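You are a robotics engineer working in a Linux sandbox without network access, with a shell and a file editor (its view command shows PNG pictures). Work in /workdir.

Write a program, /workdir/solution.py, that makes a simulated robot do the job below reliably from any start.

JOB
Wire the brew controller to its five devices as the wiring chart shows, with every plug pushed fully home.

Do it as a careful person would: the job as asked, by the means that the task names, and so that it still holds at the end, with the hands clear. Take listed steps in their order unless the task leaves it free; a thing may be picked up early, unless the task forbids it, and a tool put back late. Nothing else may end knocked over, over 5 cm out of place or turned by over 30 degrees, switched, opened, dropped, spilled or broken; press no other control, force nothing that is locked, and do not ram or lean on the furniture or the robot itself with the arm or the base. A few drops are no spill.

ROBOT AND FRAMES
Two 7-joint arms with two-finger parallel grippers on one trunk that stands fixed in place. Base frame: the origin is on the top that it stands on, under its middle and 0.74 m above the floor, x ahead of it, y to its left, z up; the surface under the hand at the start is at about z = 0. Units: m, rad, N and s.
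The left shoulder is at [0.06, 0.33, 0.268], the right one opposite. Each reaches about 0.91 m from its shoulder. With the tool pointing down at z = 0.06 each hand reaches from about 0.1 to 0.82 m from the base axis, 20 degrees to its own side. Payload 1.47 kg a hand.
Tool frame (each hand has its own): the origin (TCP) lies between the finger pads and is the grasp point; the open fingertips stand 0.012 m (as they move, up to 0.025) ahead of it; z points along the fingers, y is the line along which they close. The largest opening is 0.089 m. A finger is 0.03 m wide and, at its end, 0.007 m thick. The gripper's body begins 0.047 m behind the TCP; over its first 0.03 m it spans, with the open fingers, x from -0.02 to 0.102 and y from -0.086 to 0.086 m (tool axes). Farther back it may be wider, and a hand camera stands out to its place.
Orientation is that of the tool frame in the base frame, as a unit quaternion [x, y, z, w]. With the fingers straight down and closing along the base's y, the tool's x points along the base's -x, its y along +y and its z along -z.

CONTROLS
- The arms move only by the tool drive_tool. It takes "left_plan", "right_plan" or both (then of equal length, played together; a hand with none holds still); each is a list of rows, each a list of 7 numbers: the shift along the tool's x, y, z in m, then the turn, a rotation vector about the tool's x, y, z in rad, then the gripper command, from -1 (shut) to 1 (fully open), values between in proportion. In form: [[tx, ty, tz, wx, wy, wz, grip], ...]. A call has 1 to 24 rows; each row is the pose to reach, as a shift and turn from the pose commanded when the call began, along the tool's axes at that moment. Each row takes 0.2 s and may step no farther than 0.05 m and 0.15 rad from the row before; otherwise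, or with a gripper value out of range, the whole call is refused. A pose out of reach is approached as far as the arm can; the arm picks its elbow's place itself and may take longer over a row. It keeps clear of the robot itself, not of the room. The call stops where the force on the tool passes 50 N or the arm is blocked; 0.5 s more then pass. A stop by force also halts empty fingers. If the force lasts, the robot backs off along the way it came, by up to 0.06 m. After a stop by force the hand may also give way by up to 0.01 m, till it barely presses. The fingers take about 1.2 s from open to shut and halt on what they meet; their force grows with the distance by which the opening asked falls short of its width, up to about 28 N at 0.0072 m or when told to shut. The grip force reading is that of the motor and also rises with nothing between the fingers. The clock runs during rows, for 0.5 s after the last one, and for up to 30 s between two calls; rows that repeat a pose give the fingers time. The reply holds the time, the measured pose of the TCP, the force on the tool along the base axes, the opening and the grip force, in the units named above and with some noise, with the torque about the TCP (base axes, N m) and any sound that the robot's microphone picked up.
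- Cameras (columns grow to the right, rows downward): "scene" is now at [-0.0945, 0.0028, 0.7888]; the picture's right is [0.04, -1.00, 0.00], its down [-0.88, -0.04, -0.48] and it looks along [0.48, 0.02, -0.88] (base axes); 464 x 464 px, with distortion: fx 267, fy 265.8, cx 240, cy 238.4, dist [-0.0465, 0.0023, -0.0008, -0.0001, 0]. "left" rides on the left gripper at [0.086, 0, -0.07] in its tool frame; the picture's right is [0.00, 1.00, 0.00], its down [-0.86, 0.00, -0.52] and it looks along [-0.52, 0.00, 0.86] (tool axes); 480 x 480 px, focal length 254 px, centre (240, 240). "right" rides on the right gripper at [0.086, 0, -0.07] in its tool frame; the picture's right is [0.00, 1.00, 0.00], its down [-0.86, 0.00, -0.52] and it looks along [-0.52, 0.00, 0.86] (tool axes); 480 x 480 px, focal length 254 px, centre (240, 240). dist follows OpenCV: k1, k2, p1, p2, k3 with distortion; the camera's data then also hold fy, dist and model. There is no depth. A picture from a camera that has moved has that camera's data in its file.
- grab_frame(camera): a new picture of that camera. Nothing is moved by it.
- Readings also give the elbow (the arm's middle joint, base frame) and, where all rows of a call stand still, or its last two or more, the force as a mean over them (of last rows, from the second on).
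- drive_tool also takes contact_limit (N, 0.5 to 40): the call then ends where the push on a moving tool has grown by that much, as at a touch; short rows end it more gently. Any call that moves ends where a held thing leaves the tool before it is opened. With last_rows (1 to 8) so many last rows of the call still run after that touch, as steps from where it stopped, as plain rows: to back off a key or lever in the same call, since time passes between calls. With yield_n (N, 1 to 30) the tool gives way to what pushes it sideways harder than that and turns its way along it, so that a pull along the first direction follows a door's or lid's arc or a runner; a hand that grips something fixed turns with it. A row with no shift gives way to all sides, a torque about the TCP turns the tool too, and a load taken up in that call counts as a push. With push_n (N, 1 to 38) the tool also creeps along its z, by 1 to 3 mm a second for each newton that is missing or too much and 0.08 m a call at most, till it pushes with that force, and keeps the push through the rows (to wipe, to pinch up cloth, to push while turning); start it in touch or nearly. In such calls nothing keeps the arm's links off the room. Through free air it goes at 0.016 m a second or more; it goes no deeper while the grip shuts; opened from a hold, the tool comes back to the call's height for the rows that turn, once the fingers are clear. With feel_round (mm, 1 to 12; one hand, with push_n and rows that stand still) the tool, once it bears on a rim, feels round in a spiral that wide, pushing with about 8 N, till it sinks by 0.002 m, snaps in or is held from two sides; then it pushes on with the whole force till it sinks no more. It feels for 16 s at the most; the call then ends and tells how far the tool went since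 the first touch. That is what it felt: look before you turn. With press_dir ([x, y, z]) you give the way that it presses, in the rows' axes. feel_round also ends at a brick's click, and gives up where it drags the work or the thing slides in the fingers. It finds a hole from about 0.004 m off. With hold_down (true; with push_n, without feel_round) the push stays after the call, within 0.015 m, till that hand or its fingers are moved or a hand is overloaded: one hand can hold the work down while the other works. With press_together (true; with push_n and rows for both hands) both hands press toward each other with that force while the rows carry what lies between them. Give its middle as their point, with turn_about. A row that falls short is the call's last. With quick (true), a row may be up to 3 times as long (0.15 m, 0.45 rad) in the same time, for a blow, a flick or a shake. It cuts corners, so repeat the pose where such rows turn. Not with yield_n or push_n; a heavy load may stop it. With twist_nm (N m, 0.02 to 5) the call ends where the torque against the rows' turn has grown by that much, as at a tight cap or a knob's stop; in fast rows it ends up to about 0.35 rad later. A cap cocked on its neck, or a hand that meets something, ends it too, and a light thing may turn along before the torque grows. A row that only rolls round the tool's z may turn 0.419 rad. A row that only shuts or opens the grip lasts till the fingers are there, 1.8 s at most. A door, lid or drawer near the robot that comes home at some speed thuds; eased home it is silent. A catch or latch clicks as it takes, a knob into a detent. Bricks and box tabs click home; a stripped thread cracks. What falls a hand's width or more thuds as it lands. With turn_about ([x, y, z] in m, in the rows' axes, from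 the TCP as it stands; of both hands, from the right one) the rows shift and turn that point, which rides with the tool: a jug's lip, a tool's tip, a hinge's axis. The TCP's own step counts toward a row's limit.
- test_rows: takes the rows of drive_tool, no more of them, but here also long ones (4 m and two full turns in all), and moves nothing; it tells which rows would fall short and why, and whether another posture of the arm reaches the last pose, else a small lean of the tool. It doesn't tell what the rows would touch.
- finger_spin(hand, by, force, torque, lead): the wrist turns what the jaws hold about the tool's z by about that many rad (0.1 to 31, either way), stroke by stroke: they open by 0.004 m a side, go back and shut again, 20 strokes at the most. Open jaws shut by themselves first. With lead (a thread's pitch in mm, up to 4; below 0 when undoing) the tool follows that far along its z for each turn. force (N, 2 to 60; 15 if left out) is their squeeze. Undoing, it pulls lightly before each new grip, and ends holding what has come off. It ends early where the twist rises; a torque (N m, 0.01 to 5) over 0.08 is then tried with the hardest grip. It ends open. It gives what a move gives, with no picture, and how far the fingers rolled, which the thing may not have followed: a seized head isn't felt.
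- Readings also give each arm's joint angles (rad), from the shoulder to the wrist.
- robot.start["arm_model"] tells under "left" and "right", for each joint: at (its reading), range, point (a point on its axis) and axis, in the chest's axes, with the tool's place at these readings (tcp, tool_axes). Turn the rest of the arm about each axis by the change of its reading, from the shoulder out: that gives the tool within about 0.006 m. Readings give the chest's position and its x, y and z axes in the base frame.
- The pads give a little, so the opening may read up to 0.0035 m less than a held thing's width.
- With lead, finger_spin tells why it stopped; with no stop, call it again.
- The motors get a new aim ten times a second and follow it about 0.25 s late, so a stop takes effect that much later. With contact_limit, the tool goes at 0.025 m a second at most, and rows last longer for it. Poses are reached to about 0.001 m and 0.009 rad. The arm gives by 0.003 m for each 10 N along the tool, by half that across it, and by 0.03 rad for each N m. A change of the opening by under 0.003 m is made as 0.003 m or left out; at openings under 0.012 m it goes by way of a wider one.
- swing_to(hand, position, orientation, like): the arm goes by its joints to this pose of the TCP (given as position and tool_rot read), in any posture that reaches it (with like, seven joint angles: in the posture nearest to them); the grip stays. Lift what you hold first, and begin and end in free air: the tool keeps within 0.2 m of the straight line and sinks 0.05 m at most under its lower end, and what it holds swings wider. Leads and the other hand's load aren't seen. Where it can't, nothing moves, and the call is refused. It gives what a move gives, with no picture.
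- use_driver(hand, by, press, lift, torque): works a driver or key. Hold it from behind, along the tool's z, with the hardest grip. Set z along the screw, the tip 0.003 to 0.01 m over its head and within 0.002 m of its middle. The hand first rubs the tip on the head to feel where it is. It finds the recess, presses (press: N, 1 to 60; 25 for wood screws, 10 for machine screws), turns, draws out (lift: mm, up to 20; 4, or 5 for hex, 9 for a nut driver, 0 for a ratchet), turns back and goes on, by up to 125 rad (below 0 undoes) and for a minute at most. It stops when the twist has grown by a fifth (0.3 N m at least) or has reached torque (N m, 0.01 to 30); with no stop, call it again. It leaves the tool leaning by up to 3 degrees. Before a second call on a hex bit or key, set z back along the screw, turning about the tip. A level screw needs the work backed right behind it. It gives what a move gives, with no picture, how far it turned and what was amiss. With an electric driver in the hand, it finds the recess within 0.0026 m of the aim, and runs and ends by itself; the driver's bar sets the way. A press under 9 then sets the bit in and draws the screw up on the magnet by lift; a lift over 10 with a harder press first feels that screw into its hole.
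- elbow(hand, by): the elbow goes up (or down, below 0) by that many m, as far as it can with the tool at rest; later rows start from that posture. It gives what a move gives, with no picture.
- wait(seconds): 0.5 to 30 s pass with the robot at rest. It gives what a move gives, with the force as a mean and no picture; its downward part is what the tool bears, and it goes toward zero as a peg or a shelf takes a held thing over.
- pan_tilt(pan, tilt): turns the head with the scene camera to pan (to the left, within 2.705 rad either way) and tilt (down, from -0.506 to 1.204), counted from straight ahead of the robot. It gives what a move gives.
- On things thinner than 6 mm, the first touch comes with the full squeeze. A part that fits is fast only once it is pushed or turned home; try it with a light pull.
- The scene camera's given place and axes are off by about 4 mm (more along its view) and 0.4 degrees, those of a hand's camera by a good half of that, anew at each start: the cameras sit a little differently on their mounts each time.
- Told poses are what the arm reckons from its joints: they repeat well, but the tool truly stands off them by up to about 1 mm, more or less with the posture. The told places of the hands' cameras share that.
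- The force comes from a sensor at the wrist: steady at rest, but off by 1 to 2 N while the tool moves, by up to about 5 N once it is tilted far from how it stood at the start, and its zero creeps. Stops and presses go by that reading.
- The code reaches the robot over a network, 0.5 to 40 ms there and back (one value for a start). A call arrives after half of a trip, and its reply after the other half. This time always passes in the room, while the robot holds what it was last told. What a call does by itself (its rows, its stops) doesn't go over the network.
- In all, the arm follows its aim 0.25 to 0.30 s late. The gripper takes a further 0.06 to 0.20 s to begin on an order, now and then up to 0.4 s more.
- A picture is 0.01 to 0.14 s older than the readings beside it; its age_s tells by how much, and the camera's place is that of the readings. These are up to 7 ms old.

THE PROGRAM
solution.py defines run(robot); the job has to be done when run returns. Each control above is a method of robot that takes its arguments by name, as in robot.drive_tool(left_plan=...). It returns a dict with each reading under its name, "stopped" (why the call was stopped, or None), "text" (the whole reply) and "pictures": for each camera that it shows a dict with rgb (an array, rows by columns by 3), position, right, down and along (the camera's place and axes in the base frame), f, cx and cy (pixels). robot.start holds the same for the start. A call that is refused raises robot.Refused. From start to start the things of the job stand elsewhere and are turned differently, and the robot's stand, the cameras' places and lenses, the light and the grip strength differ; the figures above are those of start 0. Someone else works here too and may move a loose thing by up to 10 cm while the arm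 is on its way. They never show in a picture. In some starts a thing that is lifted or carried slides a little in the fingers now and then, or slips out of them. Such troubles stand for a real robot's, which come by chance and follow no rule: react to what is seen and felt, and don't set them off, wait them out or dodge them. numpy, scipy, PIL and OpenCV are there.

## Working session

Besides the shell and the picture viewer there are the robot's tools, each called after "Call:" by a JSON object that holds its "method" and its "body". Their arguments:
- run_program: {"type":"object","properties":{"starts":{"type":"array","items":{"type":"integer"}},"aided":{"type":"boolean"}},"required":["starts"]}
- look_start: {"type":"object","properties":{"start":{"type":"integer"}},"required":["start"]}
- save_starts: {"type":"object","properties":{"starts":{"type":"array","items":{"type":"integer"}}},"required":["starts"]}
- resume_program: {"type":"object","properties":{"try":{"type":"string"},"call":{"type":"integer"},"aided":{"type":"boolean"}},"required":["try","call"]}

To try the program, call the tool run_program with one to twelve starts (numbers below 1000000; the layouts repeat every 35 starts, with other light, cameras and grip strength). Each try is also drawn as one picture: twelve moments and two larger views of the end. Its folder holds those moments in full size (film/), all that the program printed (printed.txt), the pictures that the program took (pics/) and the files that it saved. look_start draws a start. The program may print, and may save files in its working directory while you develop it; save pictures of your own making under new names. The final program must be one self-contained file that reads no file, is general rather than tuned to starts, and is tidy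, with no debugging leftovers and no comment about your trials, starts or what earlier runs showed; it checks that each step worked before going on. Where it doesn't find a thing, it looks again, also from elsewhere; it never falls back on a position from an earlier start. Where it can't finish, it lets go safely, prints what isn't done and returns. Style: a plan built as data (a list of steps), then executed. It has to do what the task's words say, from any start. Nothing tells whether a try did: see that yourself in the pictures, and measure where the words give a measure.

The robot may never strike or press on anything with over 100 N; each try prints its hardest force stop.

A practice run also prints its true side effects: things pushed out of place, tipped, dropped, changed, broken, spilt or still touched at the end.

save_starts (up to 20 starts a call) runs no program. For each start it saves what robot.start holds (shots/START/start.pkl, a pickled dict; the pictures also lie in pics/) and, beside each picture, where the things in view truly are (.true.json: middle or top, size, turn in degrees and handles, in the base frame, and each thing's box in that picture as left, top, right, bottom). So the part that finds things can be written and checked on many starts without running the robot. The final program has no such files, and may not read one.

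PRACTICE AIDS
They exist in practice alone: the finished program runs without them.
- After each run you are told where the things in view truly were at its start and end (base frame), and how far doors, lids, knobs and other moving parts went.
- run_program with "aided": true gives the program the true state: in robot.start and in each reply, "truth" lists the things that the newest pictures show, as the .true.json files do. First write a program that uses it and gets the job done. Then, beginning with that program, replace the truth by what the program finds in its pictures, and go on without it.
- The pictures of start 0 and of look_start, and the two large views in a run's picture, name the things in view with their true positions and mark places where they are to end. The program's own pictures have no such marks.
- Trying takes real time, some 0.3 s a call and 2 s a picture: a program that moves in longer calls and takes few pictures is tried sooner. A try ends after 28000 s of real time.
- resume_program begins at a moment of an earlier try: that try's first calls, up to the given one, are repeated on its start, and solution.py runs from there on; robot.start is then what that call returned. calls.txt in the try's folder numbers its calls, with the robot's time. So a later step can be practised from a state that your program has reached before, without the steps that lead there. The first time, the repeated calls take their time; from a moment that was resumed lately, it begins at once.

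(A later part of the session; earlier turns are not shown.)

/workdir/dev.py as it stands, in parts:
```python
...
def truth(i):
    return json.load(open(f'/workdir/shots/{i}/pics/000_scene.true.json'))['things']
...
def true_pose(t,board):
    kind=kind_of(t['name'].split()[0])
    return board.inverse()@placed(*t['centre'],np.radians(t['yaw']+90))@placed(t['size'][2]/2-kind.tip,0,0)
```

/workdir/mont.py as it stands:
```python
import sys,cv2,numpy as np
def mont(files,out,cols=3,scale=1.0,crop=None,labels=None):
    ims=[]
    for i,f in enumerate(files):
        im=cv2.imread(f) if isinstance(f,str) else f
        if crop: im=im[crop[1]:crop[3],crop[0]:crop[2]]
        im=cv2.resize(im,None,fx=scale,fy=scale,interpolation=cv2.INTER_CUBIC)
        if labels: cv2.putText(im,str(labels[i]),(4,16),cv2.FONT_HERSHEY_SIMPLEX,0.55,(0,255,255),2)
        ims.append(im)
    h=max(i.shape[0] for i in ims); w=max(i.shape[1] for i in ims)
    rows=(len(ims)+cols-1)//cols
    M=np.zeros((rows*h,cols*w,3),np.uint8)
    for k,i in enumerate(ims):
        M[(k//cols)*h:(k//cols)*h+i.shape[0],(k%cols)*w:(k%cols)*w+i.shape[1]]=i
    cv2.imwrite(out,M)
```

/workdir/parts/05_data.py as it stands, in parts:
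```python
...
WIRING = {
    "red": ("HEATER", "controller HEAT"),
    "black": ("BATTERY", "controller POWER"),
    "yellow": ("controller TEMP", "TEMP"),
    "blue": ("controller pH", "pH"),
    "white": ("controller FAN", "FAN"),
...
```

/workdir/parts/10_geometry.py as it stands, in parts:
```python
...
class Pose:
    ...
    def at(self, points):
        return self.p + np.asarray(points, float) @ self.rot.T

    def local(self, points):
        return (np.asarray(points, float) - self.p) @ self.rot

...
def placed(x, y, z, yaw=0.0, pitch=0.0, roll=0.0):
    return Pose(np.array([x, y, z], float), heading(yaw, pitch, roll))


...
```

View /workdir/tmp/a.png

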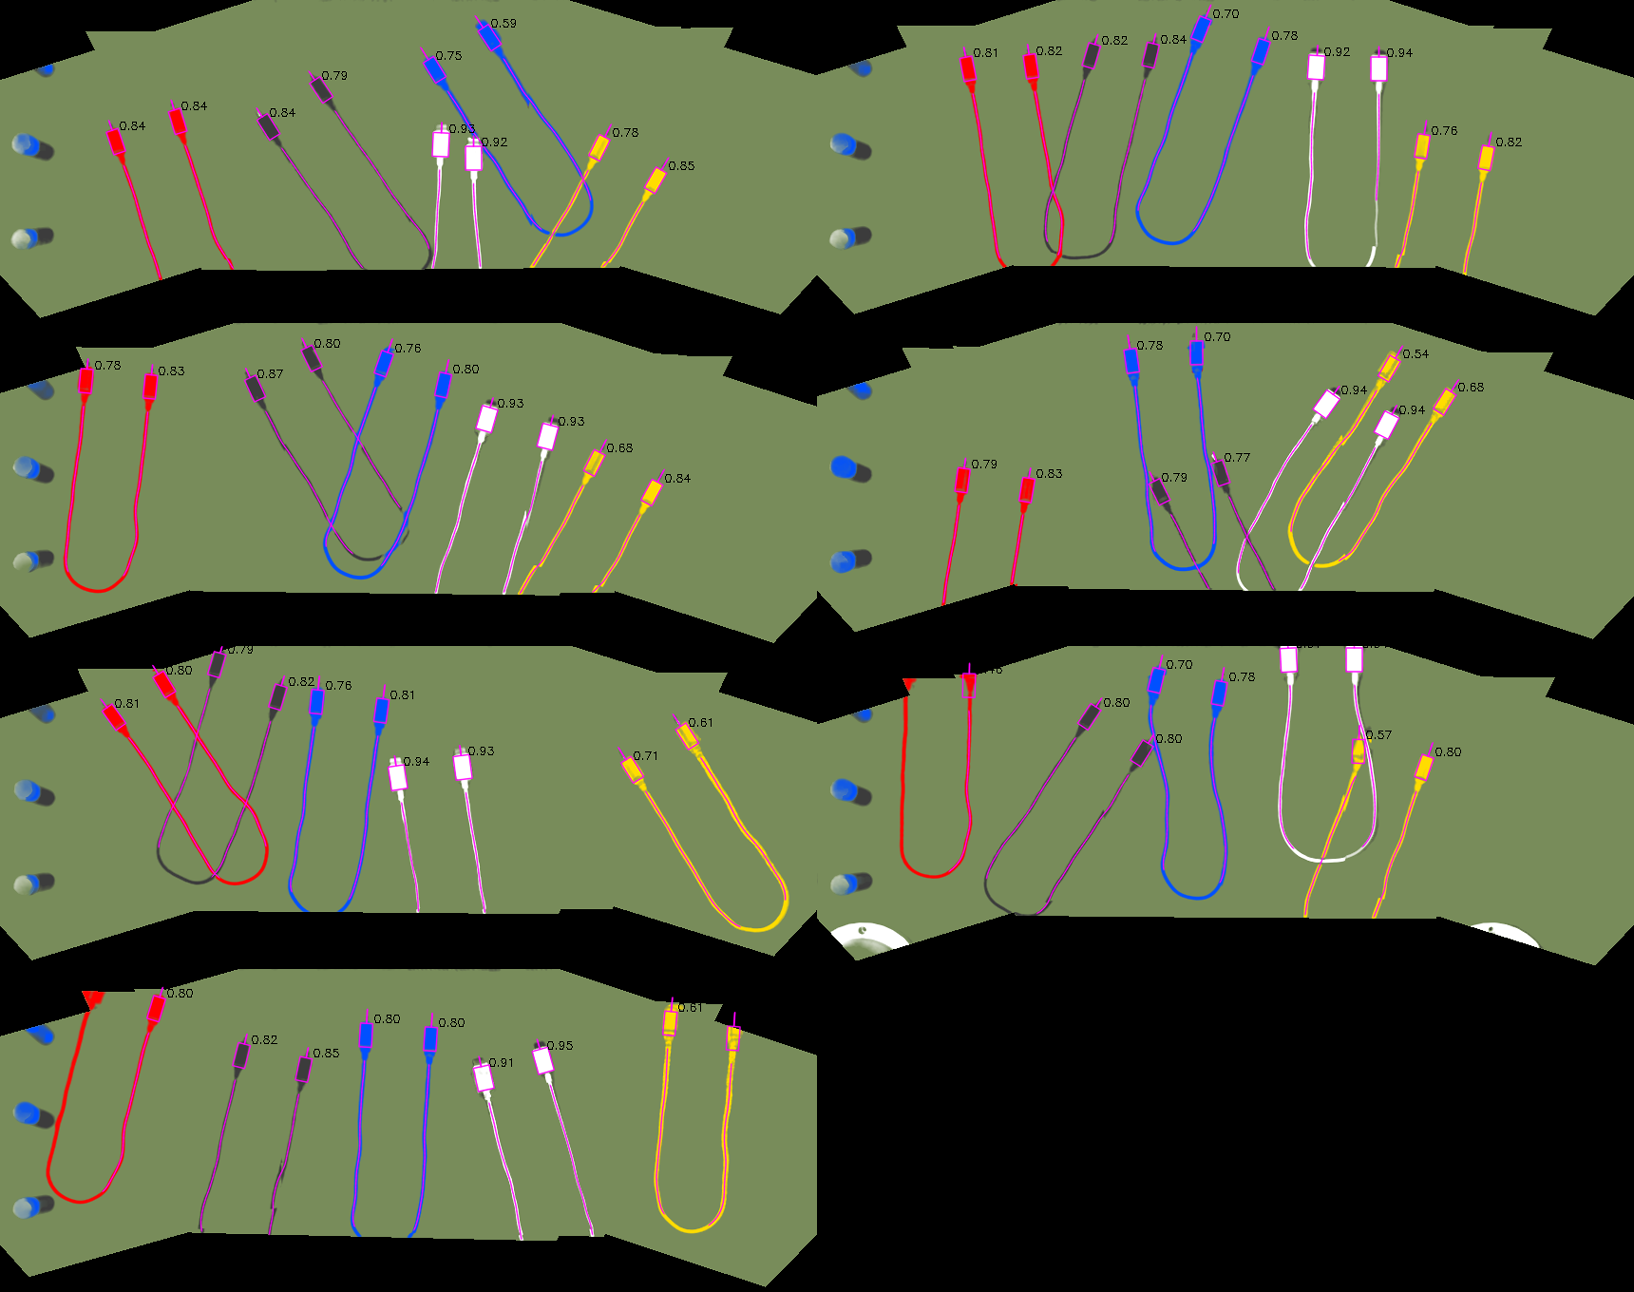

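```bash
cd /workdir && cat > t23.py <<'E'
from dev import *
B=pickle.load(open('boards.pkl','rb'))
names={}
P=[]
for i in range(20):
    b=placed(*B[i])
    for t in truth(i):
        if t['name'].endswith('plug'):
            q=true_pose(t,b); P.append((i,*q.p,np.degrees(q.yaw),b.at(q.p)[0],t['name']))
        elif 'centre' in t: names.setdefault(t['name'],[]).append(b.local(t['centre']))
for c in WIRING:
    A=np.array([p[1:6] for p in P if p[6].startswith(c)]); print(c,A.min(0),A.max(0))
for n,v in names.items():
    v=np.array(v); print(n,len(v),v.min(0),v.max(0))
E
python t23.py; sed -n 1,200p runs/011_start0/printed.txt | tail -32
```

```text
red [ -0.179    0.1056   0.007  -27.       0.286 ] [ 0.0143  0.3461  0.007  37.      0.5079]
black [ -0.1703  -0.0025   0.007  -33.       0.3101] [-0.0115  0.2082  0.007  34.      0.4973]
yellow [ -0.1851  -0.3467   0.007  -33.       0.2799] [-0.0098 -0.1473  0.007  38.      0.4754]
blue [ -0.1042  -0.0796   0.007  -28.       0.3618] [-0.0142  0.1022  0.007  33.      0.4905]
white [ -0.179   -0.1922   0.007  -36.       0.291 ] [-0.0055  0.0108  0.009  31.      0.4824]
red lead 20 [-0.319  0.156  0.003] [-0.134  0.34   0.005]
black lead 20 [-0.298 -0.014  0.003] [-0.162  0.207  0.005]
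blue lead 20 [-0.238 -0.129  0.003] [-0.159  0.079  0.005]
white lead 20 [-0.297 -0.179  0.003] [-0.142 -0.01   0.007]
yellow lead 20 [-0.306 -0.386  0.003] [-0.144 -0.114  0.004]
airlock bell 15 [-0.162  0.38   0.019] [-0.068  0.387  0.019]
wiring chart 5 [ 0.206 -0.122  0.133] [0.218 0.063 0.133]
   touch [1.1, -0.5, -0.9] [-0.1, 0.4, 0.1] [-0.7, 0.0, -0.4] [-0.02, 0.02, -0.01] 
   felt [10.8, 0.7, 2.3] [0.4, 1.3, 0.5] [-1.2, 0.4, -0.1] [-0.03, -0.01, 0.0] 
   push [10.8, 0.7, 2.3] [0.2, 0.4, -0.1] [-5.1, 0.0, 1.8] [-0.06, 0.03, -0.01] 
   push [11.2, 0.2, 2.4] [-0.3, 0.2, -0.1] [-8.0, -0.3, 3.8] [-0.06, 0.06, -0.02] 
   push [12.8, 0.2, 2.1] [0.3, 0.2, -0.2] [-7.8, -0.5, 2.2] [-0.04, 0.09, -0.02] 
   push [14.3, 0.4, 2.1] [-0.3, -0.3, 0.4] [-8.0, -0.2, 2.2] [-0.09, 0.11, -0.03] ['heard: snap']
   push [15.2, 0.4, 2.0] [0.0, 0.2, 0.1] [-10.9, -0.3, 4.3] [-0.07, 0.02, 0.04] ['heard: snap']
   push [15.2, 0.3, 2.0] [-0.1, 0.4, 0.1] [-13.7, -0.4, 3.8] [-0.07, 0.0, 0.05] ['heard: snap']
   push [15.2, 0.3, 2.0] [-0.2, 0.4, 0.1] [-18.0, 1.0, 5.8] [-0.04, 0.07, 0.1] ['heard: snap']
   ease [15.2, 0.3, 2.1] [-0.1, 0.3, -0.2] [-6.5, 0.8, -3.5] [-0.08, 0.15, 0.07] ['heard: snap']
   ease [15.2, 0.3, 2.1] [-0.1, -0.2, -0.2] [-3.5, 0.5, -3.6] [-0.05, 0.17, 0.0] ['heard: snap']
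   ease [15.2, 0.3, 2.1] [-0.1, -0.3, -0.2] [-2.9, 0.5, -2.5] [-0.05, 0.12, 0.01] ['heard: snap']
RESULT yellow TEMP ['heard: snap']
== 341 red HEATER left cost 3.1533 strain 0.1391 [-0.0648, 0.2761, 0.0065] 0.5061 
gap 0.0129 [-0.3, 0.2, 0.4] [0.0001, 0.0003, -0.0005]
   touch [1.6, 0.3, 1.2] [0.0, 0.2, -0.1] [-4.3, 1.9, 6.6] [0.03, -0.11, 0.06] 
   felt [6.4, 0.2, 1.5] [-0.8, 2.9, -1.7] [-6.0, -8.1, -5.3] [-0.13, 0.25, -0.15] 
   push [6.5, 0.4, 1.3] [0.1, 0.5, -0.1] [-12.0, -4.3, -0.6] [-0.12, 0.26, -0.13] 
   push [6.5, 0.4, 1.3] [0.3, 0.2, -0.2] [-16.5, -3.8, 2.1] [-0.06, 0.27, -0.09] 
   push [6.6, 0.3, 1.3] [0.1, 0.2, 0.3] [-19.8, -2.3, 2.7] [-0.05, 0.32, -0.06] 
   push [10.3, 0.3, 1.6] [-0.2, -0.5, 0.3] [-15.7, -2.2, 0.1] [-0.05, 0.3, -0.08] ['heard: snap']
   ease [10.3, 0.4, 1.6] [-0.3, -0.7, 0.3] [-7.2, -2.3, -4.0] [-0.05, 0.35, -0.17] ['heard: snap']
   ease [10.3, 0.4, 1.7] [-0.2, -0.9, 0.4] [-6.4, -0.5, -2.4] [-0.02, 0.28, -0.13] ['heard: snap']
   ease [10.2, 0.4, 1.8] [-0.3, -1.1, 0.5] [-2.6, -1.0, -5.4] [-0.02, 0.27, -0.12] ['heard: snap']
RESULT red HEATER ['heard: snap']
== 377 black BATTERY left cost 0.0236 strain 0.6198 [-0.0047, 0.1428, 0.0065] 0.6632 
SETBACK the hand met something on its way ft joints allow a turn about the tool's z of: [0.873, -5.934]
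chest position: [-0.0001, 0.0, 0.268]
chest axes: [[1.0, 0.0, 0.0001], [0.0, 1.0, 0.0], [-0.0001, 0.0, 1.0]]
head pan, tilt: [0.044, 1.072]
stops so far: 1, the hardest at 172 N
stopped in row 2 (left hand): the force on the tool passed its limit at 172 N (the readings are from after the stop); the commanded pose is now the measured one
```

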